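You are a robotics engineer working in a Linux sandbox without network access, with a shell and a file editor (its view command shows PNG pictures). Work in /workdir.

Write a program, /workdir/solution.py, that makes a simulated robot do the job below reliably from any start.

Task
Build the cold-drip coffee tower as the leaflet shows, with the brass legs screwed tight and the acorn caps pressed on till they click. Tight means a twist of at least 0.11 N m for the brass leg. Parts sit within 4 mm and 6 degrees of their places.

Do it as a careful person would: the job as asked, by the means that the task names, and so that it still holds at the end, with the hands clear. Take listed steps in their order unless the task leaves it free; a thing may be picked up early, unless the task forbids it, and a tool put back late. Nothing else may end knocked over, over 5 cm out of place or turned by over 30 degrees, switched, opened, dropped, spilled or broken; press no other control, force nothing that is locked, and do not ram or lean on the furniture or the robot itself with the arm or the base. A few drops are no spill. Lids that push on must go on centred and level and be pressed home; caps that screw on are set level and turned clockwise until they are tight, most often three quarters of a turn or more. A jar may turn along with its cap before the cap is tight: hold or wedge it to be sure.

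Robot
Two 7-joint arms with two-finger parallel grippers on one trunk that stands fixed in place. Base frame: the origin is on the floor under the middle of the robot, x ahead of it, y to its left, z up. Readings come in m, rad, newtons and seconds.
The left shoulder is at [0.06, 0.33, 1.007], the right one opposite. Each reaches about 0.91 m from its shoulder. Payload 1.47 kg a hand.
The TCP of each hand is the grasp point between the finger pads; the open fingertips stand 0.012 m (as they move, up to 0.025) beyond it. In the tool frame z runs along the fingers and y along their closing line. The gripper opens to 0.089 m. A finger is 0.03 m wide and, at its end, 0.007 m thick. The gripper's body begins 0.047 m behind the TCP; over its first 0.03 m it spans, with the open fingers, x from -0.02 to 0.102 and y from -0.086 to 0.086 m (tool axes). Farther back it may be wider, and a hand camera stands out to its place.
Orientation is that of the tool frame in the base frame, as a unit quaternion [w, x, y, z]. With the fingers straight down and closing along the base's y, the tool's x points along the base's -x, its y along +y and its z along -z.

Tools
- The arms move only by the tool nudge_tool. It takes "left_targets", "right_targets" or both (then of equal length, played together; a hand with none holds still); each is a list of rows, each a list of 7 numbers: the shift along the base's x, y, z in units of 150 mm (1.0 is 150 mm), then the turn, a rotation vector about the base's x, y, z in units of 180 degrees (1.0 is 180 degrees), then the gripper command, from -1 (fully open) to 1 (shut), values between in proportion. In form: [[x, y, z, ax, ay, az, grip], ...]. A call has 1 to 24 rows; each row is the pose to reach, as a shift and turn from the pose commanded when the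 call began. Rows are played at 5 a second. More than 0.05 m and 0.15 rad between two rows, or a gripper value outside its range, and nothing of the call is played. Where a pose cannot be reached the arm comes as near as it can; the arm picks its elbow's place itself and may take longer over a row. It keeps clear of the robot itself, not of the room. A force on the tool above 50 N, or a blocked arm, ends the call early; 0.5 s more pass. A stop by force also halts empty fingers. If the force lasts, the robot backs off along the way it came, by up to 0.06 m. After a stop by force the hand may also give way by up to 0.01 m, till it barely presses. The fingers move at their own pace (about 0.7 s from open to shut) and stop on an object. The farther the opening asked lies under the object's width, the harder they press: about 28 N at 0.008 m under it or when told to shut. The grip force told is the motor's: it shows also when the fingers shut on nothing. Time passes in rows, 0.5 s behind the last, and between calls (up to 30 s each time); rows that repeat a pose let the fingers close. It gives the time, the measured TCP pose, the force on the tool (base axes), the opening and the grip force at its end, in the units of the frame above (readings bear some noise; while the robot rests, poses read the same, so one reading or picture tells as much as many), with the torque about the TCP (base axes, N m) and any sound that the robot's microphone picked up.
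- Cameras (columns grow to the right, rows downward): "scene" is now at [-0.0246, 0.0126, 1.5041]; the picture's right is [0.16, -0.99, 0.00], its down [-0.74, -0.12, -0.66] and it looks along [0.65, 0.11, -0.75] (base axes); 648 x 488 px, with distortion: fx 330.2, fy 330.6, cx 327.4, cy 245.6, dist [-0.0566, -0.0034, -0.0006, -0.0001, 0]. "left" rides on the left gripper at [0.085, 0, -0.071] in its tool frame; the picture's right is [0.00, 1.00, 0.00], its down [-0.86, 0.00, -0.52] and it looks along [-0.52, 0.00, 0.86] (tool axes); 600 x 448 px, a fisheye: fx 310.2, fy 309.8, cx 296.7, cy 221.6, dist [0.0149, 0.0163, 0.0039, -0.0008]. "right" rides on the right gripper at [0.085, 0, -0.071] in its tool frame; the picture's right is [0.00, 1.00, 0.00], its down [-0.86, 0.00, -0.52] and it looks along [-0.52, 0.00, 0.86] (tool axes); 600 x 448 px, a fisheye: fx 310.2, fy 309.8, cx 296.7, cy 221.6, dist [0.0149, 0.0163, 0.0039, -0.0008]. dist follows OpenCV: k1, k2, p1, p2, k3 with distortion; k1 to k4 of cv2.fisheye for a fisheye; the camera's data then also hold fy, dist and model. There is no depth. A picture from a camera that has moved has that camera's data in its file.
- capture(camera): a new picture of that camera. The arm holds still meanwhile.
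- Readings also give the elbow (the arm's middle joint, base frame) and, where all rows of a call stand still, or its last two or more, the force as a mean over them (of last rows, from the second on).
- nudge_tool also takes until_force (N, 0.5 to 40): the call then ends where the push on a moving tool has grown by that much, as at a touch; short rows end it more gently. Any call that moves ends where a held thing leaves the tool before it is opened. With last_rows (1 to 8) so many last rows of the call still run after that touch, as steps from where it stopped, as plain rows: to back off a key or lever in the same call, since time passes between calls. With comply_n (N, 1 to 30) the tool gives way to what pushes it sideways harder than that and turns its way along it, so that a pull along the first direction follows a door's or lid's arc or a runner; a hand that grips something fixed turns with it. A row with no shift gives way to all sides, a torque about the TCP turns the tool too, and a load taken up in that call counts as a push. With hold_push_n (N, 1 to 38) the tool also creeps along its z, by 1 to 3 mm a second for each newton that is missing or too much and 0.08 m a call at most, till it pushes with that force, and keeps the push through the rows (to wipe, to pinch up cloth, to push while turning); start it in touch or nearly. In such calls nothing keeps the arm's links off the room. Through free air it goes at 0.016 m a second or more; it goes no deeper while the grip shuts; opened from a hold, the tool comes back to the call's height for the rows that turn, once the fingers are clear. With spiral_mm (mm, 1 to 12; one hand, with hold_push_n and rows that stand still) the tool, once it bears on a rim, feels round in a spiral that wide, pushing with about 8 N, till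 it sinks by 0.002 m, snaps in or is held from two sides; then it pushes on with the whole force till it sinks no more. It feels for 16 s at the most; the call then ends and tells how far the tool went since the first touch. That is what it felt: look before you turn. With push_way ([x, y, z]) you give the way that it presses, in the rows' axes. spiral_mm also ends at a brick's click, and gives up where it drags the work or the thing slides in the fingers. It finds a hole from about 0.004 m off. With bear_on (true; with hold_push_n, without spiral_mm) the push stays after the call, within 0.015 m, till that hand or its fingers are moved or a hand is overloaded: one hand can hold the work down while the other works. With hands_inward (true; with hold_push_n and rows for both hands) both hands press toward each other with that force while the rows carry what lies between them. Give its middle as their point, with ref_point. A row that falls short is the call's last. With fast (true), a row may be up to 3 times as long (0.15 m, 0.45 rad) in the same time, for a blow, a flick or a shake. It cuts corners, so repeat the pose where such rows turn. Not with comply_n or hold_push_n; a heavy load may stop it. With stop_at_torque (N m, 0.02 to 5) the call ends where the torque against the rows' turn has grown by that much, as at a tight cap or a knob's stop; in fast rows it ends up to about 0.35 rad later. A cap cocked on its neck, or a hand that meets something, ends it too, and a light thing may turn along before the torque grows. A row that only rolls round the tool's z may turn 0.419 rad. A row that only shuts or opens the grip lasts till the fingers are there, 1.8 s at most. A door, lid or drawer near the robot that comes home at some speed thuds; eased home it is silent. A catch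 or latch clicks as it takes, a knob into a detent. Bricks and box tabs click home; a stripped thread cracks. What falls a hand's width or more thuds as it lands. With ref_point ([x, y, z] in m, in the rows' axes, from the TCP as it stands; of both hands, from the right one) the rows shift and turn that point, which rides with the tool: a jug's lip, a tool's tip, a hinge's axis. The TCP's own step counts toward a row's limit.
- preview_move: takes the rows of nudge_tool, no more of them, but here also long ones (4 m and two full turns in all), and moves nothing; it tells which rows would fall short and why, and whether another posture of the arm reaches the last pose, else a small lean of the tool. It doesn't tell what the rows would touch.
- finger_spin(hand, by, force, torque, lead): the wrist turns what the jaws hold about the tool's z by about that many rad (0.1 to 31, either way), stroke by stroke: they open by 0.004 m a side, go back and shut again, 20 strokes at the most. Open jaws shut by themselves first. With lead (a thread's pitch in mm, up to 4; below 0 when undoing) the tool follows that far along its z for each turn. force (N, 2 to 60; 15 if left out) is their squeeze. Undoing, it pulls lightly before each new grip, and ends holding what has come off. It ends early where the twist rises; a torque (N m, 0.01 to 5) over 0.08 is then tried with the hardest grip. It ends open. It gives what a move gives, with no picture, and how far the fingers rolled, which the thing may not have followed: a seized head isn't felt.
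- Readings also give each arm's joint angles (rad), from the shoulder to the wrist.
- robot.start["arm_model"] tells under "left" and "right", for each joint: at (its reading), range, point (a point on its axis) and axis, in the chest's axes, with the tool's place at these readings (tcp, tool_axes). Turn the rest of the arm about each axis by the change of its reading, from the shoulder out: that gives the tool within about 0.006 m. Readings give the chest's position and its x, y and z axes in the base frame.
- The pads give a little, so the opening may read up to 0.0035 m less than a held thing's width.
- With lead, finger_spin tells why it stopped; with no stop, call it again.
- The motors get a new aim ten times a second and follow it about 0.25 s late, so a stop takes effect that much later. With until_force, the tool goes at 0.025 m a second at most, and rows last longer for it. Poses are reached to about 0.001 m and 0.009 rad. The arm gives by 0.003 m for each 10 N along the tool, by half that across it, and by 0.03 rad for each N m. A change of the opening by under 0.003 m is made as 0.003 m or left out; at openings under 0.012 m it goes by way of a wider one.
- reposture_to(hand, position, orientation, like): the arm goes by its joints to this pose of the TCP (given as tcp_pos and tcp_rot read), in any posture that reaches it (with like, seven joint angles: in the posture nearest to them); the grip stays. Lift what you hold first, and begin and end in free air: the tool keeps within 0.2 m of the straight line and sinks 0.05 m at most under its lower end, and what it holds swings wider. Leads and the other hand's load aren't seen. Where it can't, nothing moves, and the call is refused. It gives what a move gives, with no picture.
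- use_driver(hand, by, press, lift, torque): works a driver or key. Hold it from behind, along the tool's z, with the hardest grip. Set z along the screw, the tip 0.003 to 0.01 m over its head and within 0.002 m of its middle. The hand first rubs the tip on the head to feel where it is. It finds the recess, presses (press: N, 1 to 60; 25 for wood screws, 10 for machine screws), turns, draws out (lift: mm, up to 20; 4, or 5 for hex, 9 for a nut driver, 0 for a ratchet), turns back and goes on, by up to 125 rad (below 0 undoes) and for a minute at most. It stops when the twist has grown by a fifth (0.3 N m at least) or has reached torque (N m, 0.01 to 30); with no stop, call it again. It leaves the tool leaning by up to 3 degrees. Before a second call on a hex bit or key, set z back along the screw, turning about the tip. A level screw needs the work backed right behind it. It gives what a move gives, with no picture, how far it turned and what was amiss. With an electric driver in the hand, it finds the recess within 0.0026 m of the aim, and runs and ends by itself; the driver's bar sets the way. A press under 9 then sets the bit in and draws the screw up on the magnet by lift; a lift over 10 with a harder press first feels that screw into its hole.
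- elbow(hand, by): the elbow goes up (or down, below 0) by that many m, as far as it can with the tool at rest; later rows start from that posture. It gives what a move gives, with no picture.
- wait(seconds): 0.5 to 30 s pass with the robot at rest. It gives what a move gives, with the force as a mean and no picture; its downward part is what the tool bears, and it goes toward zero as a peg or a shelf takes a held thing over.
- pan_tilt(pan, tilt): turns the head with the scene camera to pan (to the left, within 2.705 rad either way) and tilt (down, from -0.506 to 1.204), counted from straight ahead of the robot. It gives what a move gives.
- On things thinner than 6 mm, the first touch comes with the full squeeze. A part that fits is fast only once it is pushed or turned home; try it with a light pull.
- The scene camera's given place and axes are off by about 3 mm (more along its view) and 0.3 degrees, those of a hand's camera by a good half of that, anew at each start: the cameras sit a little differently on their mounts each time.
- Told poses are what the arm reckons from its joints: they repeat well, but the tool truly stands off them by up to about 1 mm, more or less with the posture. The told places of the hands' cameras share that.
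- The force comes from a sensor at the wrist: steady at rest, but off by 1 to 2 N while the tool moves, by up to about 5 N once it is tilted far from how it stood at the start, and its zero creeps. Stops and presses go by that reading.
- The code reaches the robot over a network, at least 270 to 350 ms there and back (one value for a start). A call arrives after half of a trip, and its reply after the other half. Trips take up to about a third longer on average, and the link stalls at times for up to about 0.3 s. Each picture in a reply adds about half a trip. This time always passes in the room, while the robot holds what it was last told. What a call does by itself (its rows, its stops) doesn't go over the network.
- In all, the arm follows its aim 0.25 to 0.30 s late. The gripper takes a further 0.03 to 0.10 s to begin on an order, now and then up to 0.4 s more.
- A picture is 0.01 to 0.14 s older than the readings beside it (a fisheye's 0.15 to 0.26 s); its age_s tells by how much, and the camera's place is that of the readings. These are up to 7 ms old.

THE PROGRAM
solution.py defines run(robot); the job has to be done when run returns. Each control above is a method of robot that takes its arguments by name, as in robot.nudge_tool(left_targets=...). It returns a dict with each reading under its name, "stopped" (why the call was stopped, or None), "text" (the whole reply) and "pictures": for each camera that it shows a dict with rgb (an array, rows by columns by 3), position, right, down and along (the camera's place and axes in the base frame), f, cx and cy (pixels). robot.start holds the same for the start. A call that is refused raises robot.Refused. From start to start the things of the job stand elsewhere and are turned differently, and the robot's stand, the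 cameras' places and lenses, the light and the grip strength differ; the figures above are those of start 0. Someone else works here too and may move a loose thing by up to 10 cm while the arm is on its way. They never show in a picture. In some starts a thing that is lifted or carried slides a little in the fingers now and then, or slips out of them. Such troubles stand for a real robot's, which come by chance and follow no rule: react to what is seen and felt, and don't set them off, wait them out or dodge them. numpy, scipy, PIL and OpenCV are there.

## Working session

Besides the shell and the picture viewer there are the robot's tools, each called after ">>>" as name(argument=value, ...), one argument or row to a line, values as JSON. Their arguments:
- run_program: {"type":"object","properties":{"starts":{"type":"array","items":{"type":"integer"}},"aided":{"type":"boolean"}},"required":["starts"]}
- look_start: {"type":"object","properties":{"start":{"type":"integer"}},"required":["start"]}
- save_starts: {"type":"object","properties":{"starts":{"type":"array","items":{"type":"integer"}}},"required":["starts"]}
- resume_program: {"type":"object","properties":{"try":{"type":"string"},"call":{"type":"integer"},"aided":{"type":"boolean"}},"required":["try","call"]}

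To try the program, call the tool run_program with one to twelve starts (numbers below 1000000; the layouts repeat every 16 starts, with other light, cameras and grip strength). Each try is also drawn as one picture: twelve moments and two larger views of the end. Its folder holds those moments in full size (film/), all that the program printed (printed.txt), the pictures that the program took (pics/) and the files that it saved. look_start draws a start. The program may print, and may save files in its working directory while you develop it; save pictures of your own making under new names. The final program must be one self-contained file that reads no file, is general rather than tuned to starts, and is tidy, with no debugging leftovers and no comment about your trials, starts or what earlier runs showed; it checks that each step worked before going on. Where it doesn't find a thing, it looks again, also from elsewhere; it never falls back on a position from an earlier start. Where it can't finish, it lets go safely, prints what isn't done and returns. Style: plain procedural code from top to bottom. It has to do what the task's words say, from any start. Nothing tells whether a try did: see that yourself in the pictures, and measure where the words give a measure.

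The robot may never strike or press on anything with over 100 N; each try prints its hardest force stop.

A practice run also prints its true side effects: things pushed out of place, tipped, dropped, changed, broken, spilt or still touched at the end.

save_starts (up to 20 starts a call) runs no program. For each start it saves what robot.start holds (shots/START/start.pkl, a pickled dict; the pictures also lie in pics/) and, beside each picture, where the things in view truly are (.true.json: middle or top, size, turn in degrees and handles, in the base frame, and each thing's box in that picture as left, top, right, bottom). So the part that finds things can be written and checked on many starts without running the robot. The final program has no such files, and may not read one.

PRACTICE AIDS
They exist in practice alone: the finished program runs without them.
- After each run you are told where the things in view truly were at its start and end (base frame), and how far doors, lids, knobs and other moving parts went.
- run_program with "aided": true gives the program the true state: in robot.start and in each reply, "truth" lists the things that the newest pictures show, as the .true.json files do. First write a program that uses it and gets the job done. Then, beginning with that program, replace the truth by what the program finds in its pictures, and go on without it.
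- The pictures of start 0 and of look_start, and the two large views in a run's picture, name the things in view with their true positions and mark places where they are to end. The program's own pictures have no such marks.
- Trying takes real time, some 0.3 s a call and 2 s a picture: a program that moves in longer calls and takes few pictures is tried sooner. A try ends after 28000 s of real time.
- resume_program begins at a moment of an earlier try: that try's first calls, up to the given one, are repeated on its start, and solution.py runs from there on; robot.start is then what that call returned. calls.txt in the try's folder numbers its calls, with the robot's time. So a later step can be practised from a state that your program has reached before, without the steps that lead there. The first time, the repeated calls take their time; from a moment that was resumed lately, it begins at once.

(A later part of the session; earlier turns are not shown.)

```bash
cd /workdir && cp /tmp/final_v4.py solution.py; grep -v "capture\|^ *[0-9]* *[0-9.]* [lr] .*J6,7 \[[^]]*\] *$" runs/047_start109/log.txt | cut -c1-220
```

```text
     > ===== press_caps call 457
     > ===== cap3 call 457
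     > plan acorn cap 1.749 take [ 0.6524 -0.0864  0.7926  0.3902  0.5   ] put [0.6371 0.172  1.0411 0.7159 0.5   ]
     > tower narrow-hole shelf [-0.2 -0.2  0.  -6.1] 0.541 TRUE-est -0.1 0.0 z0.0 tilt 0 yaw -1.0
     > sighted acorn cap [ 0.4 -0.9  0.   0. ] 0.7275 
 465 1300.8 r 653.0 -87.2 792.6 F[-0.1, 0.3, -0.2] Tz-0.02 gap34.0 J6,7 [0.6, -0.9] {'until_force': 3}  
     > sighted acorn cap [-0.6  0.2  0.   0. ] 0.7212 
     > hold acorn cap [-0.1 -0.5 -0.2  0.   0.5] 0.6696 [-0.4 -0.5 -1.   0.   1.9] 0.6665 
 473 1314.5 r 727.1 160.0 1009.3 F[-0.2, 0.3, -0.2] Tz-0.03 gap24.8 J6,7 [0.9, -0.4]   ['heard: thud']
     > NOTE dropped acorn cap [0.7271 0.16   1.0093]
     > SLIPPED
     > hunt acorn cap 0.222 [0.6847 0.1354 0.755  0.    ]
     > hunt askew 0.5848 [0.6509 0.183  0.7844] 
     > closer [(0.6, array([ -3.,  -1., -13.]), 84)] 
     > hunt askew 0.4056 [0.853  0.2247 0.7547] 
     > hunt askew 0.365 [0.8527 0.1528 0.7556] 
     > hunt acorn cap 0.5638 [0.8458 0.3206 0.755  0.    ]
     > hunt askew 0.742 [0.8425 0.3217 0.7672] 
     > closer [(0.68, array([ 2.,  2., -4.]), 91)] 
     > NOTE arms 1 0.06161
     > NOTE askew [(0.062, [0.823, 0.334, 0.786, -0.444, 0.7], 0.017, np.True_), (0.131, [0.844, 0.325, 0.785, -0.836, 0.7], 0.019, False)]
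     > sighted acorn cap [ -0.1  -0.5  -1.    0.   -4.7 -18.9] 0.6436 
 505 1459.4 l 823.0 331.9 786.3 F[-0.5, -1.6, 1.0] Tz0.0 gap30.4 J6,7 [0.2, -1.0] {'until_force': 3} row 8 (left hand): TOUCH 
     > sighted acorn cap [  0.1  -0.2  -0.5   0.  -16.3 -12.1] 0.6973 
     > hunt acorn cap 0.5097 [0.8471 0.3221 0.755  0.    ]
     > hunt askew 0.7261 [0.8442 0.3236 0.7636] 
     > closer [(0.66, array([ 0., -0., -0.]), 93)] 
     > NOTE arms 0.1317 1
     > NOTE askew [(0.132, [0.844, 0.323, 0.785, -0.11, 0.5], 0.019, False), (0.132, [0.844, 0.325, 0.785, -0.895, 0.7], 0.019, False)]
     > sighted acorn cap [ -0.5  -0.4  -1.4   0.  -15.3 -36.7] 0.7221 
 523 1510.2 l 842.6 322.3 785.7 F[-0.2, -0.1, 0.3] Tz0.0 gap34.0 J6,7 [0.4, -0.2] {'until_force': 3} row 9 (left hand): TOUCH 
     > sighted acorn cap [-0.  -0.1  0.3  0.   1.8  5.3] 0.5794 
     > NOTE aside [ 0.6457 -0.1113  0.7953 -0.6457  0.4032] True
 529 1533.4 l 795.6 219.6 916.5 F[-0.6, -0.1, 0.1] Tz0.01 gap0.0 J6,7 [0.6, -0.2]  row 7 (left hand): the held thing left the tool ['heard: thud']
     > SLIPPED
     > hunt acorn cap 0.4657 [0.8453 0.2139 0.755  0.    ]
     > hunt askew 0.6626 [0.8476 0.2139 0.7615] 
     > closer [(0.66, array([-0.,  0.,  2.]), 77)] 
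     > NOTE arms 1 1
     > NOTE askew []
     > hunt acorn cap 0.4474 [0.8451 0.2134 0.755  0.    ]
     > hunt askew 0.6827 [0.8472 0.2137 0.7592] 
     > closer [(0.69, array([1., 1., 1.]), 81)] 
     > NOTE arms 1 1
     > NOTE askew []
     > hunt acorn cap 0.4302 [0.8455 0.2131 0.755  0.    ]
     > hunt askew 0.6727 [0.8443 0.2117 0.7642] 
     > closer [(0.66, array([ 4.,  3., -2.]), 77)] 
     > NOTE arms 1 1
     > NOTE askew []
     > Unfinished: there is no room for the hand at the acorn cap
     > ===== cap2 call 558
     > plan acorn cap 1.573 take [ 0.558  -0.0373  0.7905  0.7313  0.15  ] put [0.4873 0.1887 1.039  0.8817 0.15  ]
     > tower narrow-hole shelf [ 0.2 -0.2  0.   1.1] 0.6203 TRUE-est -0.3 0.2 z0.0 tilt 0 yaw -1.0
     > sighted acorn cap [ 0.5 -0.5  0.   0. ] 0.8147 TRUE-est -0.5 -0.2 z0.0 tilt 0
 567 1677.6 r 558.4 -37.6 790.4 F[-0.4, 0.4, -0.5] Tz-0.02 gap34.0 J6,7 [0.9, -0.9] {'until_force': 3}  
     > sighted acorn cap [ 0.  -0.2  0.   0. ] 0.6 TRUE-est -0.5 -0.0 z0.0 tilt 0
     > hold acorn cap [-0.3 -0.5 -0.3  0.   0.6] 0.7887 [-0.3 -0.6 -0.8  0.   9.5] 0.7864 TRUE-est -0.1 0.3 z-0.5 tilt 1
 575 1691.1 r 706.8 119.9 1002.4 F[-0.4, 0.5, -0.5] Tz-0.05 gap24.8 J6,7 [1.1, -0.3]   ['heard: thud']
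     > NOTE dropped acorn cap [0.7068 0.1199 1.0024]
     > SLIPPED
     > hunt acorn cap 0.4703 [0.6838 0.0017 0.761  0.    ]
     > hunt askew 0.7719 [0.8235 0.1802 0.7615] 
     > closer [(0.73, array([ 0., -0.,  4.]), 90)] TRUE-est 0.1 0.9 -2.4 tilt 90 est 90
     > NOTE arms 1 1
     > NOTE askew []
     > hunt acorn cap 0.5627 [0.8255 0.1807 0.755  0.    ]
     > hunt askew 0.7272 [0.8229 0.1798 0.7622] TRUE-est -312.9 -217.8 7.8 tilt 0 est 21
     > closer [(0.72, array([1., 0., 3.]), 94)] TRUE-est 0.1 1.0 -2.1 tilt 90 est 94
     > NOTE arms 1 1
     > NOTE askew []
     > hunt acorn cap 0.5917 [0.8255 0.1797 0.755  0.    ]
     > hunt askew 0.7613 [0.8228 0.1794 0.7612] TRUE-est -312.8 -217.4 8.8 tilt 0 est 83
     > closer [(0.68, array([1., 0., 2.]), 54)] TRUE-est 0.2 1.2 0.1 tilt 90 est 54
     > NOTE arms 1 1
     > NOTE askew []
     > Unfinished: there is no room for the hand at the acorn cap
     > ===== cap1 call 632
     > plan acorn cap 1.858 take [ 0.5101 -0.0373  0.7899  0.9766  0.1   ] put [0.5398 0.1079 1.0384 0.7397 0.1   ]
     > tower narrow-hole shelf [0.2 0.2 0.  3.6] 0.5482 TRUE-est -0.4 0.0 z0.0 tilt 0 yaw -1.3
     > sighted acorn cap [ 0.4 -0.2  0.   0. ] 0.8207 TRUE-est -0.5 -0.5 z0.0 tilt 0
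 641 1948.1 r 510.7 -38.0 789.7 F[-0.3, 0.2, -0.8] Tz-0.01 gap34.0 J6,7 [1.0, -1.1] {'until_force': 3}  
     > sighted acorn cap [ 0.  -0.3  0.   0. ] 0.5756 TRUE-est -0.5 -0.2 z0.0 tilt 0
     > hold acorn cap [-0.3 -0.5 -0.4  0.   0.7] 0.8103 [-1.  -0.5 -1.6  0.   6.8] 0.8087 TRUE-est -0.4 1.0 z0.5 tilt 0
 649 1961.4 r 667.8 99.2 986.9 F[-0.5, 0.2, -0.9] Tz-0.02 gap24.8 J6,7 [1.4, -0.3]   ['heard: thud']
     > NOTE dropped acorn cap [0.6678 0.0992 0.9869]
     > SLIPPED
     > hunt acorn cap 0.6183 [0.6848 0.0012 0.761  0.    ]
     > hunt askew 0.7485 [0.6081 0.0172 0.8034] 
     > closer [(0.59, array([ -3.,  -6., -14.]), 27)] 
     > hunt askew 0.7156 [0.5936 0.1724 1.0401] 
     > closer [(0.88, array([-27.,   0.,  -4.]), 52)] 
     > NOTE arms 0.1203 0.03464
     > NOTE askew [(0.12, [0.562, 0.17, 1.056, 0.611, 0.5], 0.019, False), (0.12, [0.563, 0.17, 1.056, 1.004, 0.5], 0.019, False)]
     > sighted acorn cap [-0.2 -1.2  0.   0.   2.8  0.1] 0.0657 TRUE-est 184.4 4.6 -272.2 tilt 90 est 73
     > hunt acorn cap 0.3721 [0.5607 0.1894 1.008  0.    ]
     > hunt askew 0.5349 [0.4683 0.1768 0.8798] 
     > closer [(0.53, array([ 22.,  20., -35.]), 91)] TRUE-est 260.4 -20.5 -82.2 tilt 90 est 91
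     > hunt askew 0.5257 [0.4967 0.2078 1.0184] TRUE-est 254.3 -31.8 -255.4 tilt 90 est 91
     > closer [(0.6, array([-10., -27., -10.]), 83)] 
     > NOTE arms 0.1203 0.03696
     > NOTE askew [(0.12, [0.459, 0.196, 1.047, 0.579, 0.25], 0.019, False), (0.121, [0.459, 0.197, 1.047, 0.186, 0.25], 0.019, False)]
     > sighted acorn cap [ 0.5  0.6 -0.2  0.  -1.1  0.3] -0.1509 
     > hunt acorn cap 0.4284 [0.4746 0.1936 0.901  0.    ]
     > hunt askew 0.7973 [0.477  0.2005 0.9398] 
     > closer [(0.55, array([ 1., -1., 11.]), 80)] 
     > hunt askew 0.7063 [0.5868 0.2612 0.9   ] 
     > closer [(0.62, array([ 0., -0.,  1.]), 96)] 
     > NOTE arms 1.051 0.4382
     > NOTE askew [(0.438, [0.586, 0.266, 0.923, -1.763, 0.5], 0.019, False), (0.551, [0.585, 0.266, 0.923, -1.371, 0.5], 0.019, False)]
     > hunt acorn cap 0.4204 [0.5599 0.1888 1.008  0.    ]
     > hunt askew 0.9292 [0.6476 0.1608 0.8681] TRUE-est 103.4 15.2 -105.1 tilt 90 est 86
     > closer [(0.72, array([  0.,   2., -20.]), 93)] 
     > NOTE arms 0.3944 0.7982
     > NOTE askew [(0.394, [0.653, 0.161, 0.886, -0.393, -0.15], 0.017, np.True_), (0.485, [0.65, 0.162, 0.884, -0.393, -0.008], 0.017, np.True_)]
     > hunt acorn cap 0.497 [0.7486 0.1758 0.755  0.    ]
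     > hunt askew 0.8012 [0.5939 0.248  0.9727] TRUE-est 157.1 -72.0 -209.7 tilt 90 est 87
     > closer [(0.5, array([-34.,   6.,  11.]), 83)] TRUE-est 190.9 -78.2 -221.0 tilt 90 est 83
     > NOTE arms 0.3824 0.5654
     > NOTE askew [(0.382, [0.556, 0.257, 1.005, -0.213, 0.5], 0.019, False), (0.403, [0.559, 0.256, 1.001, -0.606, 0.0], 0.019, False)]
     > Unfinished: there is no room for the hand at the acorn cap
     > ===== press call 716
 719 2295.2 l 585.8 252.1 1053.1 F[-0.2, -0.7, 0.8] Tz0.0 gap0.0 J6,7 [1.4, -0.0] {'until_force': 4} row 14 (left hand): TOUCH 
     > cap touch [ 0.7 -0.5 -0.7]
 724 2302.4 l 586.3 251.7 1051.7 F[-1.2, -0.4, 21.5] Tz-0.01 gap0.0 J6,7 [1.3, -0.0]   ['heard: snap']
     > ===== set_tank call 726
     > plan drip tank 0.45 take [ 0.7607 -0.1645  0.8557  0.232   0.45  ] put [0.5624 0.18   1.0787 0.7929 0.45  ]
     > tower narrow-hole shelf [-0.2 -0.3  0.  -7.1] 0.5891 TRUE-est -0.2 0.3 z0.0 tilt 0 yaw -0.8
     > sighted drip tank [-0.4 -0.5  0.   0. ] 0.7666 TRUE-est -0.3 -0.1 z0.0 tilt 0
 733 2324.5 r 760.3 -165.3 855.7 F[-0.2, 0.4, -0.4] Tz-0.03 gap88.8 J6,7 [0.8, -0.6] {'until_force': 3}  
     > sighted drip tank [-0.1 -0.1  0.   0. ] 0.7277 TRUE-est -0.1 0.1 z0.0 tilt 0
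     > hold drip tank [-0.1 -0.4  0.4  0.  -4.6] 0.7397 [-0.  -0.3  1.   0.  -7.3] 0.7379 TRUE-est 0.0 0.1 z-0.8 tilt 0
     > hold drip tank [-0.2 -0.5  0.1  0.  -1.9] 0.6842 [-0.2 -0.4  0.8  0.  -6.7] 0.6899 TRUE-est -0.1 0.7 z0.0 tilt 1
 742 2340.2 r 562.5 180.2 1114.7 F[0.1, -0.1, -1.4] Tz0.01 gap70.3 J6,7 [1.3, -0.3] {'until_force': 4}  
 744 2343.3 r 562.1 180.3 1097.3 F[0.0, 0.3, -1.3] Tz-0.01 gap70.3 J6,7 [1.2, -0.3] {'until_force': 4}  
 745 2346.6 r 561.9 180.7 1079.4 F[-0.4, 0.1, -0.4] Tz-0.04 gap70.3 J6,7 [1.2, -0.4] {'until_force': 4} row 13 (right hand): TOUCH 
     > over seat [-0.3  0.3  0.4]
     > seated drip tank [-0.3  1.   0.   0. ] 0.6421 TRUE-est 0.0 0.3 z0.0 tilt 0
     > ===== set_lid call 748
     > plan lid 0.6816 take [ 0.723  -0.0629  0.8061  0.383   0.5   ] put [0.562  0.1807 1.1211 0.794  0.5   ]
     > tower drip tank [-0.3 -0.2  0.   0. ] 0.6381 TRUE-est 0.4 0.5 z0.0 tilt 0
     > sighted lid [ 0.5 -1.   0.   0. ] 0.6845 TRUE-est -0.5 -0.1 z0.0 tilt 0
 755 2364.7 r 723.9 -64.8 806.3 F[-0.2, 0.4, -0.3] Tz-0.04 gap40.0 J6,7 [0.6, -0.7] {'until_force': 3}  
     > sighted lid [-0.2 -0.4  0.   0. ] 0.6493 TRUE-est -0.3 0.3 z0.0 tilt 0
     > hold lid [-0.1 -0.5  0.2  0.   0.1] 0.7273 [-0.  -0.5  0.4  0.   1. ] 0.7262 TRUE-est 0.5 0.6 z-0.0 tilt 0
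     > NOTE dropped lid [0.6967 0.0793 0.8601]
     > SLIPPED
     > hunt lid 0.7246 [0.7034 0.0861 0.755  0.    ]
     > hunt askew 0.57 [0.7038 0.0863 0.7685] TRUE-est -0.8 -1.3 2.5 tilt 0 est 162
     > hunt askew 0.3822 [0.7865 0.01   0.773 ] TRUE-est -83.5 75.0 -2.0 tilt 0 est 127
     > NOTE arms 0.008582 0.02008
     > plan lid 0.7031 take [0.7034 0.0861 0.8001 0.574  0.5   ] put [0.5616 0.1805 1.1211 0.7942 0.5   ]
     > tower drip tank [0.1 0.2 0.  0. ] 0.6394 TRUE-est 0.3 0.3 z0.0 tilt 0
     > sighted lid [ 0.1 -1.5  0.   0. ] 0.6265 TRUE-est -0.5 0.4 z0.0 tilt 0
 774 2406.9 r 703.7 84.9 800.3 F[-0.2, 0.0, -0.1] Tz-0.01 gap39.6 J6,7 [0.7, -0.6] {'until_force': 3}  
     > sighted lid [ 0.1 -0.2  0.   0. ] 0.6379 TRUE-est -0.6 0.6 z0.0 tilt 0
     > hold lid [ 0.2 -0.4 -0.1  0.   0.4] 0.7322 [ 0.2 -0.4 -0.3  0.   1.3] 0.7332 TRUE-est -0.4 0.4 z-0.4 tilt 0
     > hold lid [-0.  -0.4  0.1  0.  -0.1] 0.528 [-2.1 -0.4 -5.7  0.  11.1] 0.6923 TRUE-est 0.2 0.6 z-1.0 tilt 1
 783 2421.4 r 561.7 180.8 1141.7 F[0.2, 0.0, -0.7] Tz0.0 gap17.3 J6,7 [1.2, -0.3] {'until_force': 4}  
 785 2424.2 r 561.0 181.1 1131.3 F[-0.2, -0.1, -1.1] Tz-0.01 gap17.3 J6,7 [1.2, -0.3] {'until_force': 4}  
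 786 2426.5 r 561.5 180.9 1121.7 F[-0.6, -0.3, 0.3] Tz0.0 gap17.3 J6,7 [1.2, -0.3] {'until_force': 4} row 8 (right hand): TOUCH 
     > over seat [-0.1 -0.3  0.3]
     > seated lid [ 0.  -0.2  0.   0. ] 0.5463 TRUE-est -0.7 0.5 z0.0 tilt 0
```

```bash
cd /workdir && python3 dev/final.py && cp solution.py /tmp/final_v5.py && rm -rf /tmp/src_v11 && cp -r src /tmp/src_v11 && diff /tmp/final_v4.py solution.py; grep -n "dbg\|TRUTH\|DEV\|truth\|open(\|pickle" solution.py; awk 'length>120' solution.py | wc -l; python3 -m pyflakes solution.py 2>&1 | head
```

```text
1749 lines
368c368
< CAP.update(waist=0.018, sway=0.45, back=0.15, lower=[(0.0105, 0.019)], skew=0.75, side=CAP['model'])
---
> CAP.update(waist=0.018, sway=0.45, back=0.15, lower=[(0.008, 0.019)], skew=0.75, side=CAP['model'])
773,775c773,774
< def arm_points(arm, hand, pose):
<     """Where the points of the hand are at a pose, and the forearm's underside, which is the steeper
<     the more the arm is bent."""
---
> def forearm_points(arm, pose):
>     """The forearm's underside at a pose; it is the steeper the more the arm is bent."""
778,780c777,782
<     forearm = [[*turned((-back, y), bearing(arm, wrist)), rise * back / 0.42 - 0.04]
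<                for back in np.arange(0.1, 0.33, 0.025) for y in (-0.04, 0, 0.04)]
<     return np.vstack([posed(hand, pose), wrist + forearm])
---
>     return wrist + [[*turned((-back, y), bearing(arm, wrist)), rise * back / 0.42 - 0.04]
>                     for back in np.arange(0.1, 0.33, 0.025) for y in (-0.04, 0, 0.04)]
> 
> 
> def arm_points(arm, hand, pose):
>     return np.vstack([posed(hand, pose), forearm_points(arm, pose)])
934a937,944
> def would_topple(world, place, thing):
>     """Whether a cap would lean at a place with nothing beside it to lean on."""
>     middle = middle_of(thing['part'], place)
>     propped = any(aside(middle[None], solid)[0] < 0.015 and solid[3] > middle[2] - 0.005
>                   for solid in solids(world, thing))
>     return thing['part'] is CAP and 0.2 < np.linalg.norm(place[4:]) < 1.2 and not propped
> 
> 
959a970
>     found = [item for item in found if could_lie(world, item[0], thing) and not would_topple(world, item[0], thing)]
961c972
<             for other, near in best_first(item for item in found if could_lie(world, item[0], thing))[:1]]
---
>             for other, near in best_first(found)[:1]]
1309c1320,1321
<     """Ways to hold a part that has fallen, as (pose, width, whether the hand can then set it upright)."""
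---
>     """Ways to hold a part that has fallen, as (pose, width, whether the hand can then set it upright).
>     A cap that is only to be fetched is taken by its barrel, with the low corners of the tilted fingers."""
1330c1342,1343
<                 xy = tip[:2] - fingertip(width) * np.sin(tilt) * direction(heading)
---
>                 ahead = 0.018 * tilt * (part is CAP and not high) - fingertip(width) * np.sin(tilt)
>                 xy = tip[:2] + ahead * direction(heading)
1332c1345
<                 if stands or abs(lean) > TOPPLED:
---
>                 if stands or (abs(lean) > TOPPLED and not (part is CAP and high)):
1338c1351,1352
<     """The ways to hold a fallen thing that are in reach, as (cost, pose, width, whether it can be set upright)."""
---
>     """The ways to hold a fallen thing that are in reach, as (cost, pose, width, whether it can be set upright).
>     The hand feels its way into a tight spot, but the forearm cannot, and has to stay clear."""
1342c1356,1357
<         if abs(turn) < 2.8 and in_reach(arm, pose + [0, 0, 0.04, 0, 0]):
---
>         forearm_clear = crowding(forearm_points(arm, pose), columns) < 0.008
>         if forearm_clear and abs(turn) < 2.8 and in_reach(arm, pose + [0, 0, 0.04, 0, 0]):
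1362c1377
<     gripped for that is only laid somewhere handier."""
---
>     gripped for that is only laid somewhere handier; one without any grip is left for another look."""
1364,1365c1379,1383
<     if not ways or ways[0][0] > 0.5:
<         raise Unfinished(f"there is no room for the hand at the {thing['part']['name']}")
---
>     if not ways or ways[0][0] > 0.35:
>         thing['declined'] = thing.get('declined', 0) + 1
>         if thing['declined'] > 2:
>             raise Unfinished(f"there is no room for the hand at the {thing['part']['name']}")
>         return
0
python3.13: No module named pyflakes
```

>>> run_program(
  starts=[122,123,124,125,126,127,128,129,130,131,132,133],
  aided=false,
)

```text
start 122: the program ran to its end; ended at 1432 s after 538 calls; force stops 0; side effects: none; picture: runs/048_start122/film.png
truly, at the start (base frame, m): coffee tower base middle [0.583, 0.004, 0.77], turned 49.0 degrees; wide-hole shelf middle [0.494, 0.368, 0.785], turned -92.0 degrees; narrow-hole shelf middle [0.658, 0.362, 0.785], turned -92.0 degrees; black post middle [0.48, -0.2, 0.819], turned -84.0 degrees; black post middle [0.56, -0.192, 0.819], turned -84.0 degrees; black post middle [0.639, -0.185, 0.819], turned -84.0 degrees; black post middle [0.719, -0.177, 0.819], turned -84.0 degrees; cold brew carafe middle [0.503, -0.377, 0.801], turned -84.0 degrees; grounds cup middle [0.613, -0.376, 0.795], turned -84.0 degrees; stem filter middle [0.55, -0.296, 0.802], turned -84.0 degrees; drip tank middle [0.731, -0.351, 0.811], turned -84.0 degrees; drip tank lid middle [0.684, -0.255, 0.777], turned -84.0 degrees; brass leg middle [0.451, 0.234, 0.832], turned -92.0 degrees; brass leg middle [0.531, 0.231, 0.832], turned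 -92.0 degrees; brass leg middle [0.611, 0.228, 0.832], turned -92.0 degrees; brass leg middle [0.691, 0.225, 0.832], turned -92.0 degrees
truly, at the end (base frame, m): coffee tower base middle [0.512, 0.016, 0.77], turned 48.0 degrees; wide-hole shelf middle [0.512, 0.015, 0.895], turned -132.0 degrees; narrow-hole shelf middle [0.511, 0.015, 1.002], turned -132.0 degrees; black post middle [0.437, 0.005, 0.959], turned -60.0 degrees; black post middle [0.508, -0.06, 0.959], turned -57.0 degrees; black post middle [0.515, 0.091, 0.959], turned -56.0 degrees; black post middle [0.586, 0.026, 0.959], turned -64.0 degrees; cold brew carafe middle [0.512, 0.016, 0.819], turned -29.0 degrees; grounds cup middle [0.512, 0.014, 0.913], turned -42.0 degrees; drip tank middle [0.513, 0.015, 1.034], turned -45.0 degrees; drip tank lid middle [0.513, 0.016, 1.093], turned -54.0 degrees; brass leg middle [0.586, 0.026, 0.85], turned -106.0 degrees; brass leg middle [0.508, -0.06, 0.85], turned -116.0 degrees; brass leg middle [0.515, 0.091, 0.85], turned -106.0 degrees; brass leg middle [0.437, 0.005, 0.85], turned -121.0 degrees; acorn cap middle [0.437, 0.005, 1.018], turned -42.0 degrees
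The tower is built.

start 123: the program ran to its end; ended at 1521 s after 547 calls; force stops 0; side effects: none; picture: runs/048_start123/film.png
truly, at the start (base frame, m): coffee tower base middle [0.662, 0.045, 0.77], turned 83.0 degrees; wide-hole shelf middle [0.585, 0.401, 0.785], turned -95.0 degrees; narrow-hole shelf middle [0.748, 0.386, 0.785], turned -95.0 degrees; black post middle [0.529, -0.175, 0.819], turned -85.0 degrees; black post middle [0.609, -0.168, 0.819], turned -85.0 degrees; black post middle [0.689, -0.161, 0.819], turned -85.0 degrees; black post middle [0.768, -0.154, 0.819], turned -85.0 degrees; cold brew carafe middle [0.55, -0.351, 0.801], turned -85.0 degrees; grounds cup middle [0.66, -0.352, 0.795], turned -85.0 degrees; stem filter middle [0.598, -0.271, 0.802], turned -85.0 degrees; drip tank middle [0.779, -0.328, 0.811], turned -85.0 degrees; drip tank lid middle [0.733, -0.231, 0.777], turned -85.0 degrees; brass leg middle [0.535, 0.269, 0.832], turned -95.0 degrees; brass leg middle [0.614, 0.262, 0.832], turned -95.0 degrees; brass leg middle [0.694, 0.254, 0.832], turned -95.0 degrees; brass leg middle [0.774, 0.247, 0.832], turned -95.0 degrees
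truly, at the end (base frame, m): coffee tower base middle [0.578, 0.048, 0.77], turned 84.0 degrees; wide-hole shelf middle [0.577, 0.048, 0.895], turned 84.0 degrees; narrow-hole shelf middle [0.577, 0.048, 1.002], turned 84.0 degrees; black post middle [0.524, -0.005, 0.959], turned -70.0 degrees; black post middle [0.619, -0.015, 0.959], turned -72.0 degrees; black post middle [0.536, 0.11, 0.959], turned -69.0 degrees; black post middle [0.632, 0.101, 0.959], turned -62.0 degrees; cold brew carafe middle [0.578, 0.048, 0.819], turned 0.0 degrees; grounds cup middle [0.578, 0.048, 0.913], turned -47.0 degrees; stem filter middle [0.577, 0.048, 0.924], turned -55.0 degrees; drip tank middle [0.577, 0.047, 1.034], turned -48.0 degrees; drip tank lid middle [0.577, 0.047, 1.093], turned -58.0 degrees; brass leg middle [0.619, -0.014, 0.85], turned -116.0 degrees; brass leg middle [0.631, 0.101, 0.85], turned -109.0 degrees; brass leg middle [0.524, -0.005, 0.85], turned -118.0 degrees; brass leg middle [0.536, 0.111, 0.85], turned -106.0 degrees
The tower is built.

start 124: the program ran to its end; ended at 1427 s after 534 calls; force stops 0; side effects: none; picture: runs/048_start124/film.png
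truly, at the start (base frame, m): coffee tower base middle [0.628, -0.018, 0.77], turned -163.0 degrees; wide-hole shelf middle [0.518, 0.331, 0.785], turned -86.0 degrees; narrow-hole shelf middle [0.682, 0.341, 0.785], turned -86.0 degrees; black post middle [0.479, -0.18, 0.819], turned -92.0 degrees; black post middle [0.559, -0.182, 0.819], turned -92.0 degrees; black post middle [0.639, -0.184, 0.819], turned -92.0 degrees; black post middle [0.719, -0.186, 0.819], turned -92.0 degrees; cold brew carafe middle [0.479, -0.358, 0.801], turned -92.0 degrees; grounds cup middle [0.589, -0.371, 0.795], turned -92.0 degrees; stem filter middle [0.536, -0.283, 0.802], turned -92.0 degrees; drip tank middle [0.709, -0.361, 0.811], turned -92.0 degrees; drip tank lid middle [0.675, -0.259, 0.777], turned -92.0 degrees; brass leg middle [0.489, 0.193, 0.832], turned -86.0 degrees; brass leg middle [0.569, 0.198, 0.832], turned -86.0 degrees; brass leg middle [0.649, 0.203, 0.832], turned -86.0 degrees; brass leg middle [0.729, 0.208, 0.832], turned -86.0 degrees
truly, at the end (base frame, m): coffee tower base middle [0.531, 0.006, 0.77], turned -166.0 degrees; wide-hole shelf middle [0.53, 0.006, 0.895], turned 15.0 degrees; narrow-hole shelf middle [0.531, 0.006, 1.002], turned -165.0 degrees; black post middle [0.487, -0.055, 0.959], turned -78.0 degrees; black post middle [0.463, 0.038, 0.959], turned -43.0 degrees; black post middle [0.599, -0.026, 0.959], turned -88.0 degrees; black post middle [0.575, 0.067, 0.959], turned -67.0 degrees; cold brew carafe middle [0.53, 0.007, 0.819], turned -75.0 degrees; grounds cup middle [0.531, 0.006, 0.913], turned -51.0 degrees; stem filter middle [0.531, 0.006, 0.924], turned -62.0 degrees; drip tank middle [0.532, 0.007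, 1.034], turned -53.0 degrees; drip tank lid middle [0.532, 0.008, 1.093], turned -63.0 degrees; brass leg middle [0.599, -0.026, 0.85], turned -103.0 degrees; brass leg middle [0.575, 0.067, 0.85], turned -99.0 degrees; brass leg middle [0.486, -0.055, 0.85], turned -115.0 degrees; brass leg middle [0.463, 0.038, 0.85], turned -110.0 degrees
The tower is built.

start 125: the program ran to its end; ended at 1500 s after 560 calls; force stops 0; side effects: none; picture: runs/048_start125/film.png
truly, at the start (base frame, m): coffee tower base middle [0.652, 0.204, 0.77], turned -148.0 degrees; wide-hole shelf middle [0.593, 0.525, 0.785], turned -90.0 degrees; narrow-hole shelf middle [0.757, 0.526, 0.785], turned -90.0 degrees; black post middle [0.525, 0.01, 0.819], turned -90.0 degrees; black post middle [0.605, 0.01, 0.819], turned -90.0 degrees; black post middle [0.685, 0.01, 0.819], turned -90.0 degrees; black post middle [0.765, 0.01, 0.819], turned -90.0 degrees; cold brew carafe middle [0.53, -0.168, 0.801], turned -90.0 degrees; grounds cup middle [0.64, -0.178, 0.795], turned -90.0 degrees; stem filter middle [0.585, -0.092, 0.802], turned -90.0 degrees; drip tank middle [0.76, -0.165, 0.811], turned -90.0 degrees; drip tank lid middle [0.723, -0.064, 0.777], turned -90.0 degrees; brass leg middle [0.556, 0.389, 0.832], turned -90.0 degrees; brass leg middle [0.636, 0.39, 0.832], turned -90.0 degrees; brass leg middle [0.716, 0.39, 0.832], turned -90.0 degrees; brass leg middle [0.796, 0.39, 0.832], turned -90.0 degrees
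truly, at the end (base frame, m): coffee tower base middle [0.567, 0.184, 0.77], turned -147.0 degrees; wide-hole shelf middle [0.568, 0.183, 0.895], turned -146.0 degrees; narrow-hole shelf middle [0.568, 0.184, 1.002], turned -146.0 degrees; black post middle [0.546, 0.111, 0.959], turned -85.0 degrees; black post middle [0.493, 0.192, 0.959], turned -72.0 degrees; black post middle [0.642, 0.176, 0.959], turned -77.0 degrees; black post middle [0.589, 0.256, 0.959], turned -67.0 degrees; cold brew carafe middle [0.568, 0.184, 0.819], turned -75.0 degrees; grounds cup middle [0.568, 0.184, 0.913], turned -59.0 degrees; stem filter middle [0.568, 0.184, 0.924], turned -68.0 degrees; drip tank middle [0.568, 0.185, 1.034], turned -58.0 degrees; drip tank lid middle [0.568, 0.186, 1.093], turned -64.0 degrees; brass leg middle [0.642, 0.176, 0.85], turned -112.0 degrees; brass leg middle [0.589, 0.256, 0.85], turned -95.0 degrees; brass leg middle [0.545, 0.112, 0.85], turned -120.0 degrees; brass leg middle [0.493, 0.192, 0.85], turned -103.0 degrees
The tower is built.

start 126: the program ran to its end; ended at 1468 s after 547 calls; force stops 0; side effects: none; picture: runs/048_start126/film.png
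truly, at the start (base frame, m): coffee tower base middle [0.677, 0.078, 0.77], turned -118.0 degrees; wide-hole shelf middle [0.533, 0.414, 0.785], turned -99.0 degrees; narrow-hole shelf middle [0.695, 0.387, 0.785], turned -99.0 degrees; black post middle [0.469, -0.131, 0.819], turned -86.0 degrees; black post middle [0.549, -0.125, 0.819], turned -86.0 degrees; black post middle [0.629, -0.119, 0.819], turned -86.0 degrees; black post middle [0.708, -0.113, 0.819], turned -86.0 degrees; cold brew carafe middle [0.488, -0.308, 0.801], turned -86.0 degrees; grounds cup middle [0.598, -0.31, 0.795], turned -86.0 degrees; stem filter middle [0.537, -0.228, 0.802], turned -86.0 degrees; drip tank middle [0.717, -0.288, 0.811], turned -86.0 degrees; drip tank lid middle [0.672, -0.19, 0.777], turned -86.0 degrees; brass leg middle [0.474, 0.286, 0.832], turned -99.0 degrees; brass leg middle [0.553, 0.273, 0.832], turned -99.0 degrees; brass leg middle [0.631, 0.26, 0.832], turned -99.0 degrees; brass leg middle [0.71, 0.247, 0.832], turned -99.0 degrees
truly, at the end (base frame, m): coffee tower base middle [0.519, 0.073, 0.77], turned -115.0 degrees; wide-hole shelf middle [0.519, 0.073, 0.895], turned 65.0 degrees; narrow-hole shelf middle [0.519, 0.073, 1.002], turned 65.0 degrees; black post middle [0.451, 0.04, 0.959], turned -67.0 degrees; black post middle [0.538, 0.0, 0.959], turned -85.0 degrees; black post middle [0.5, 0.145, 0.959], turned -48.0 degrees; black post middle [0.587, 0.105, 0.959], turned -65.0 degrees; cold brew carafe middle [0.519, 0.073, 0.819], turned -25.0 degrees; grounds cup middle [0.519, 0.073, 0.913], turned -46.0 degrees; stem filter middle [0.519, 0.073, 0.924], turned -57.0 degrees; drip tank middle [0.519, 0.074, 1.034], turned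 -48.0 degrees; drip tank lid middle [0.519, 0.074, 1.093], turned -58.0 degrees; brass leg middle [0.538, 0.0, 0.85], turned -128.0 degrees; brass leg middle [0.587, 0.105, 0.85], turned -110.0 degrees; brass leg middle [0.451, 0.04, 0.85], turned -121.0 degrees; brass leg middle [0.5, 0.145, 0.85], turned -107.0 degrees
The tower is built.

start 127: the program ran to its end; ended at 1467 s after 544 calls; force stops 0; side effects: none; picture: runs/048_start127/film.png
truly, at the start (base frame, m): coffee tower base middle [0.66, 0.079, 0.77], turned 92.0 degrees; wide-hole shelf middle [0.529, 0.433, 0.785], turned -84.0 degrees; narrow-hole shelf middle [0.692, 0.448, 0.785], turned -84.0 degrees; black post middle [0.477, -0.094, 0.819], turned -90.0 degrees; black post middle [0.557, -0.093, 0.819], turned -90.0 degrees; black post middle [0.637, -0.093, 0.819], turned -90.0 degrees; black post middle [0.717, -0.093, 0.819], turned -90.0 degrees; cold brew carafe middle [0.483, -0.272, 0.801], turned -90.0 degrees; grounds cup middle [0.593, -0.281, 0.795], turned -90.0 degrees; stem filter middle [0.537, -0.195, 0.802], turned -90.0 degrees; drip tank middle [0.713, -0.268, 0.811], turned -90.0 degrees; drip tank lid middle [0.675, -0.167, 0.777], turned -90.0 degrees; brass leg middle [0.504, 0.294, 0.832], turned -84.0 degrees; brass leg middle [0.584, 0.301, 0.832], turned -84.0 degrees; brass leg middle [0.663, 0.309, 0.832], turned -84.0 degrees; brass leg middle [0.743, 0.317, 0.832], turned -84.0 degrees
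truly, at the end (base frame, m): coffee tower base middle [0.538, 0.101, 0.77], turned 91.0 degrees; wide-hole shelf middle [0.539, 0.101, 0.895], turned 91.0 degrees; narrow-hole shelf middle [0.539, 0.101, 1.002], turned 91.0 degrees; black post middle [0.491, 0.042, 0.959], turned -78.0 degrees; black post middle [0.587, 0.044, 0.959], turned -79.0 degrees; black post middle [0.49, 0.158, 0.959], turned -63.0 degrees; black post middle [0.586, 0.16, 0.959], turned -66.0 degrees; cold brew carafe middle [0.539, 0.101, 0.819], turned -10.0 degrees; grounds cup middle [0.539, 0.101, 0.913], turned -53.0 degrees; stem filter middle [0.538, 0.101, 0.924], turned -64.0 degrees; drip tank middle [0.54, 0.1, 1.034], turned -53.0 degrees; drip tank lid middle [0.54, 0.1, 1.093], turned -64.0 degrees; brass leg middle [0.587, 0.043, 0.85], turned -104.0 degrees; brass leg middle [0.586, 0.159, 0.85], turned -99.0 degrees; brass leg middle [0.491, 0.043, 0.85], turned -112.0 degrees; brass leg middle [0.49, 0.159, 0.85], turned -103.0 degrees
The tower is built.

start 128: the program ran to its end; ended at 1480 s after 545 calls; force stops 0; side effects: none; picture: runs/048_start128/film.png
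truly, at the start (base frame, m): coffee tower base middle [0.63, 0.106, 0.77], turned -114.0 degrees; wide-hole shelf middle [0.526, 0.47, 0.785], turned -100.0 degrees; narrow-hole shelf middle [0.688, 0.442, 0.785], turned -100.0 degrees; black post middle [0.459, -0.145, 0.819], turned -76.0 degrees; black post middle [0.537, -0.125, 0.819], turned -76.0 degrees; black post middle [0.614, -0.106, 0.819], turned -76.0 degrees; black post middle [0.692, -0.086, 0.819], turned -76.0 degrees; cold brew carafe middle [0.508, -0.316, 0.801], turned -76.0 degrees; grounds cup middle [0.617, -0.299, 0.795], turned -76.0 degrees; stem filter middle [0.592, -0.227, 0.802], turned 55.0 degrees; drip tank middle [0.73, -0.257, 0.811], turned -76.0 degrees; drip tank lid middle [0.669, -0.168, 0.777], turned -76.0 degrees; brass leg middle [0.466, 0.343, 0.832], turned -100.0 degrees; brass leg middle [0.544, 0.329, 0.832], turned -100.0 degrees; brass leg middle [0.623, 0.315, 0.832], turned -100.0 degrees; brass leg middle [0.702, 0.302, 0.832], turned -100.0 degrees
truly, at the end (base frame, m): coffee tower base middle [0.509, 0.099, 0.77], turned -114.0 degrees; wide-hole shelf middle [0.509, 0.098, 0.895], turned 66.0 degrees; narrow-hole shelf middle [0.509, 0.099, 1.002], turned 66.0 degrees; black post middle [0.441, 0.065, 0.959], turned -57.0 degrees; black post middle [0.529, 0.026, 0.959], turned -40.0 degrees; black post middle [0.489, 0.171, 0.959], turned -37.0 degrees; black post middle [0.576, 0.132, 0.959], turned -58.0 degrees; cold brew carafe middle [0.509, 0.098, 0.819], turned -11.0 degrees; grounds cup middle [0.51, 0.098, 0.913], turned -9.0 degrees; stem filter middle [0.51, 0.098, 0.924], turned 86.0 degrees; drip tank middle [0.509, 0.098, 1.034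], turned -38.0 degrees; drip tank lid middle [0.509, 0.098, 1.093], turned -47.0 degrees; brass leg middle [0.529, 0.026, 0.85], turned -135.0 degrees; brass leg middle [0.576, 0.132, 0.85], turned -121.0 degrees; brass leg middle [0.441, 0.065, 0.85], turned -131.0 degrees; brass leg middle [0.489, 0.171, 0.85], turned -109.0 degrees
The tower is built.

start 129: the program ran to its end; ended at 1482 s after 560 calls; force stops 0; side effects: none; picture: runs/048_start129/film.png
truly, at the start (base frame, m): coffee tower base middle [0.716, 0.062, 0.77], turned 80.0 degrees; wide-hole shelf middle [0.613, 0.387, 0.785], turned -82.0 degrees; narrow-hole shelf middle [0.776, 0.408, 0.785], turned -82.0 degrees; black post middle [0.56, -0.18, 0.819], turned -81.0 degrees; black post middle [0.639, -0.168, 0.819], turned -81.0 degrees; black post middle [0.718, -0.156, 0.819], turned -81.0 degrees; black post middle [0.797, -0.144, 0.819], turned -81.0 degrees; cold brew carafe middle [0.591, -0.355, 0.801], turned -81.0 degrees; grounds cup middle [0.702, -0.349, 0.795], turned -81.0 degrees; stem filter middle [0.691, -0.257, 0.802], turned -101.0 degrees; drip tank middle [0.818, -0.318, 0.811], turned -81.0 degrees; drip tank lid middle [0.767, -0.224, 0.777], turned -81.0 degrees; brass leg middle [0.594, 0.247, 0.832], turned -82.0 degrees; brass leg middle [0.673, 0.257, 0.832], turned -82.0 degrees; brass leg middle [0.752, 0.268, 0.832], turned -82.0 degrees; brass leg middle [0.832, 0.278, 0.832], turned -82.0 degrees
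truly, at the end (base frame, m): coffee tower base middle [0.603, 0.04, 0.77], turned 78.0 degrees; wide-hole shelf middle [0.604, 0.04, 0.895], turned -103.0 degrees; narrow-hole shelf middle [0.604, 0.04, 1.002], turned -102.0 degrees; black post middle [0.545, -0.006, 0.959], turned -65.0 degrees; black post middle [0.638, -0.026, 0.959], turned -69.0 degrees; black post middle [0.569, 0.107, 0.959], turned -67.0 degrees; black post middle [0.663, 0.087, 0.959], turned -61.0 degrees; cold brew carafe middle [0.605, 0.04, 0.819], turned 1.0 degrees; grounds cup middle [0.605, 0.04, 0.913], turned -45.0 degrees; stem filter middle [0.605, 0.04, 0.924], turned -73.0 degrees; drip tank middle [0.604, 0.04, 1.034], turned -48.0 degrees; drip tank lid middle [0.604, 0.04, 1.093], turned -56.0 degrees; brass leg middle [0.638, -0.027, 0.85], turned -100.0 degrees; brass leg middle [0.663, 0.087, 0.85], turned -95.0 degrees; brass leg middle [0.544, -0.006, 0.85], turned -110.0 degrees; brass leg middle [0.569, 0.107, 0.85], turned -100.0 degrees
The tower is built.

start 130: the program ran to its end; ended at 1465 s after 550 calls; force stops 0; side effects: none; picture: runs/048_start130/film.png
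truly, at the start (base frame, m): coffee tower base middle [0.702, 0.135, 0.77], turned 109.0 degrees; wide-hole shelf middle [0.552, 0.441, 0.785], turned -83.0 degrees; narrow-hole shelf middle [0.715, 0.462, 0.785], turned -83.0 degrees; black post middle [0.529, -0.04, 0.819], turned -92.0 degrees; black post middle [0.609, -0.042, 0.819], turned -92.0 degrees; black post middle [0.689, -0.044, 0.819], turned -92.0 degrees; black post middle [0.769, -0.047, 0.819], turned -92.0 degrees; cold brew carafe middle [0.528, -0.218, 0.801], turned -92.0 degrees; grounds cup middle [0.638, -0.231, 0.795], turned -92.0 degrees; stem filter middle [0.586, -0.143, 0.802], turned -92.0 degrees; drip tank middle [0.758, -0.222, 0.811], turned -92.0 degrees; drip tank lid middle [0.725, -0.12, 0.777], turned -92.0 degrees; brass leg middle [0.532, 0.301, 0.832], turned -83.0 degrees; brass leg middle [0.611, 0.311, 0.832], turned -83.0 degrees; brass leg middle [0.691, 0.322, 0.832], turned -83.0 degrees; brass leg middle [0.77, 0.332, 0.832], turned -83.0 degrees
truly, at the end (base frame, m): coffee tower base middle [0.554, 0.118, 0.77], turned 114.0 degrees; wide-hole shelf middle [0.554, 0.118, 0.895], turned 114.0 degrees; narrow-hole shelf middle [0.554, 0.118, 1.002], turned 114.0 degrees; black post middle [0.533, 0.046, 0.959], turned -7.0 degrees; black post middle [0.487, 0.152, 0.959], turned -60.0 degrees; black post middle [0.621, 0.084, 0.959], turned -79.0 degrees; black post middle [0.575, 0.19, 0.959], turned -68.0 degrees; cold brew carafe middle [0.553, 0.117, 0.819], turned 6.0 degrees; grounds cup middle [0.553, 0.117, 0.913], turned -61.0 degrees; stem filter middle [0.553, 0.116, 0.924], turned -69.0 degrees; drip tank middle [0.554, 0.118, 1.034],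 turned -58.0 degrees; drip tank lid middle [0.554, 0.117, 1.093], turned -67.0 degrees; brass leg middle [0.621, 0.084, 0.85], turned -100.0 degrees; brass leg middle [0.533, 0.046, 0.85], turned -108.0 degrees; brass leg middle [0.574, 0.19, 0.85], turned -94.0 degrees; brass leg middle [0.487, 0.152, 0.85], turned -97.0 degrees
The tower is built.

start 131: the program ran to its end; ended at 1460 s after 537 calls; force stops 0; side effects: none; picture: runs/048_start131/film.png
truly, at the start (base frame, m): coffee tower base middle [0.658, 0.082, 0.77], turned -6.0 degrees; wide-hole shelf middle [0.531, 0.413, 0.785], turned -87.0 degrees; narrow-hole shelf middle [0.695, 0.422, 0.785], turned -87.0 degrees; black post middle [0.479, -0.118, 0.819], turned -83.0 degrees; black post middle [0.559, -0.108, 0.819], turned -83.0 degrees; black post middle [0.638, -0.098, 0.819], turned -83.0 degrees; black post middle [0.718, -0.088, 0.819], turned -83.0 degrees; cold brew carafe middle [0.506, -0.294, 0.801], turned -83.0 degrees; grounds cup middle [0.617, -0.29, 0.795], turned -83.0 degrees; stem filter middle [0.552, -0.211, 0.802], turned -83.0 degrees; drip tank middle [0.734, -0.262, 0.811], turned -83.0 degrees; drip tank lid middle [0.685, -0.167, 0.777], turned -83.0 degrees; brass leg middle [0.501, 0.275, 0.832], turned -87.0 degrees; brass leg middle [0.581, 0.28, 0.832], turned -87.0 degrees; brass leg middle [0.66, 0.284, 0.832], turned -87.0 degrees; brass leg middle [0.74, 0.288, 0.832], turned -87.0 degrees
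truly, at the end (base frame, m): coffee tower base middle [0.538, 0.071, 0.77], turned -5.0 degrees; wide-hole shelf middle [0.538, 0.071, 0.895], turned 176.0 degrees; narrow-hole shelf middle [0.538, 0.071, 1.002], turned 176.0 degrees; black post middle [0.476, 0.028, 0.959], turned -69.0 degrees; black post middle [0.483, 0.124, 0.959], turned -58.0 degrees; black post middle [0.592, 0.019, 0.959], turned -60.0 degrees; black post middle [0.599, 0.115, 0.959], turned -64.0 degrees; cold brew carafe middle [0.537, 0.072, 0.819], turned -93.0 degrees; grounds cup middle [0.537, 0.071, 0.913], turned -47.0 degrees; stem filter middle [0.537, 0.071, 0.924], turned -57.0 degrees; drip tank middle [0.538, 0.072, 1.034], turned -48.0 degrees; drip tank lid middle [0.538, 0.073, 1.093], turned -58.0 degrees; brass leg middle [0.591, 0.019, 0.85], turned -108.0 degrees; brass leg middle [0.599, 0.114, 0.85], turned -101.0 degrees; brass leg middle [0.476, 0.028, 0.85], turned -114.0 degrees; brass leg middle [0.484, 0.124, 0.85], turned -105.0 degrees
The tower is built.

start 132: the program ran to its end; ended at 1725 s after 628 calls; force stops 0; side effects: none; picture: runs/048_start132/film.png
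truly, at the start (base frame, m): coffee tower base middle [0.702, 0.07, 0.77], turned 11.0 degrees; wide-hole shelf middle [0.611, 0.45, 0.785], turned -92.0 degrees; narrow-hole shelf middle [0.775, 0.443, 0.785], turned -92.0 degrees; black post middle [0.574, -0.12, 0.819], turned -86.0 degrees; black post middle [0.654, -0.114, 0.819], turned -86.0 degrees; black post middle [0.734, -0.108, 0.819], turned -86.0 degrees; black post middle [0.814, -0.103, 0.819], turned -86.0 degrees; cold brew carafe middle [0.592, -0.297, 0.801], turned -86.0 degrees; grounds cup middle [0.702, -0.299, 0.795], turned -86.0 degrees; stem filter middle [0.641, -0.217, 0.802], turned -86.0 degrees; drip tank middle [0.821, -0.278, 0.811], turned -86.0 degrees; drip tank lid middle [0.777, -0.18, 0.777], turned -86.0 degrees; brass leg middle [0.567, 0.316, 0.832], turned -92.0 degrees; brass leg middle [0.647, 0.312, 0.832], turned -92.0 degrees; brass leg middle [0.727, 0.309, 0.832], turned -92.0 degrees; brass leg middle [0.807, 0.306, 0.832], turned -92.0 degrees
truly, at the end (base frame, m): coffee tower base middle [0.594, 0.043, 0.77], turned 11.0 degrees; wide-hole shelf middle [0.594, 0.042, 0.895], turned -169.0 degrees; narrow-hole shelf middle [0.594, 0.043, 1.002], turned -169.0 degrees; black post middle [0.546, -0.015, 0.959], turned -74.0 degrees; black post middle [0.528, 0.079, 0.959], turned -53.0 degrees; black post middle [0.661, 0.007, 0.959], turned -75.0 degrees; black post middle [0.642, 0.101, 0.959], turned -66.0 degrees; cold brew carafe middle [0.594, 0.044, 0.819], turned -77.0 degrees; grounds cup middle [0.595, 0.043, 0.913], turned -50.0 degrees; stem filter middle [0.594, 0.043, 0.924], turned -63.0 degrees; drip tank middle [0.594, 0.043, 1.034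], turned -55.0 degrees; drip tank lid middle [0.593, 0.043, 1.093], turned -63.0 degrees; brass leg middle [0.66, 0.007, 0.85], turned -113.0 degrees; brass leg middle [0.642, 0.101, 0.85], turned -104.0 degrees; brass leg middle [0.546, -0.015, 0.85], turned -124.0 degrees; brass leg middle [0.528, 0.079, 0.85], turned -116.0 degrees
The tower is built.

start 133: the program ran to its end; ended at 1467 s after 538 calls; force stops 0; side effects: none; picture: runs/048_start133/film.png
truly, at the start (base frame, m): coffee tower base middle [0.633, 0.114, 0.77], turned -146.0 degrees; wide-hole shelf middle [0.525, 0.457, 0.785], turned -89.0 degrees; narrow-hole shelf middle [0.689, 0.46, 0.785], turned -89.0 degrees; black post middle [0.469, -0.091, 0.819], turned -84.0 degrees; black post middle [0.549, -0.083, 0.819], turned -84.0 degrees; black post middle [0.628, -0.074, 0.819], turned -84.0 degrees; black post middle [0.708, -0.065, 0.819], turned -84.0 degrees; cold brew carafe middle [0.494, -0.268, 0.801], turned -84.0 degrees; grounds cup middle [0.604, -0.266, 0.795], turned -84.0 degrees; stem filter middle [0.54, -0.186, 0.802], turned -84.0 degrees; drip tank middle [0.722, -0.24, 0.811], turned -84.0 degrees; drip tank lid middle [0.674, -0.143, 0.777], turned -84.0 degrees; brass leg middle [0.489, 0.32, 0.832], turned -89.0 degrees; brass leg middle [0.569, 0.321, 0.832], turned -89.0 degrees; brass leg middle [0.649, 0.323, 0.832], turned -89.0 degrees; brass leg middle [0.729, 0.324, 0.832], turned -89.0 degrees
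truly, at the end (base frame, m): coffee tower base middle [0.521, 0.111, 0.77], turned -146.0 degrees; wide-hole shelf middle [0.521, 0.11, 0.895], turned -146.0 degrees; narrow-hole shelf middle [0.521, 0.112, 1.002], turned -147.0 degrees; black post middle [0.499, 0.039, 0.959], turned -70.0 degrees; black post middle [0.446, 0.119, 0.959], turned -72.0 degrees; black post middle [0.596, 0.104, 0.959], turned -68.0 degrees; black post middle [0.543, 0.183, 0.959], turned -59.0 degrees; cold brew carafe middle [0.521, 0.111, 0.819], turned -60.0 degrees; grounds cup middle [0.521, 0.111, 0.913], turned -47.0 degrees; stem filter middle [0.521, 0.111, 0.924], turned -57.0 degrees; drip tank middle [0.521, 0.111, 1.034], turned -48.0 degrees; drip tank lid middle [0.52, 0.111, 1.093], turned -58.0 degrees; brass leg middle [0.596, 0.103, 0.85], turned -109.0 degrees; brass leg middle [0.5, 0.039, 0.85], turned -113.0 degrees; brass leg middle [0.543, 0.183, 0.85], turned -98.0 degrees; brass leg middle [0.446, 0.119, 0.85], turned -111.0 degrees
The tower is built.
```

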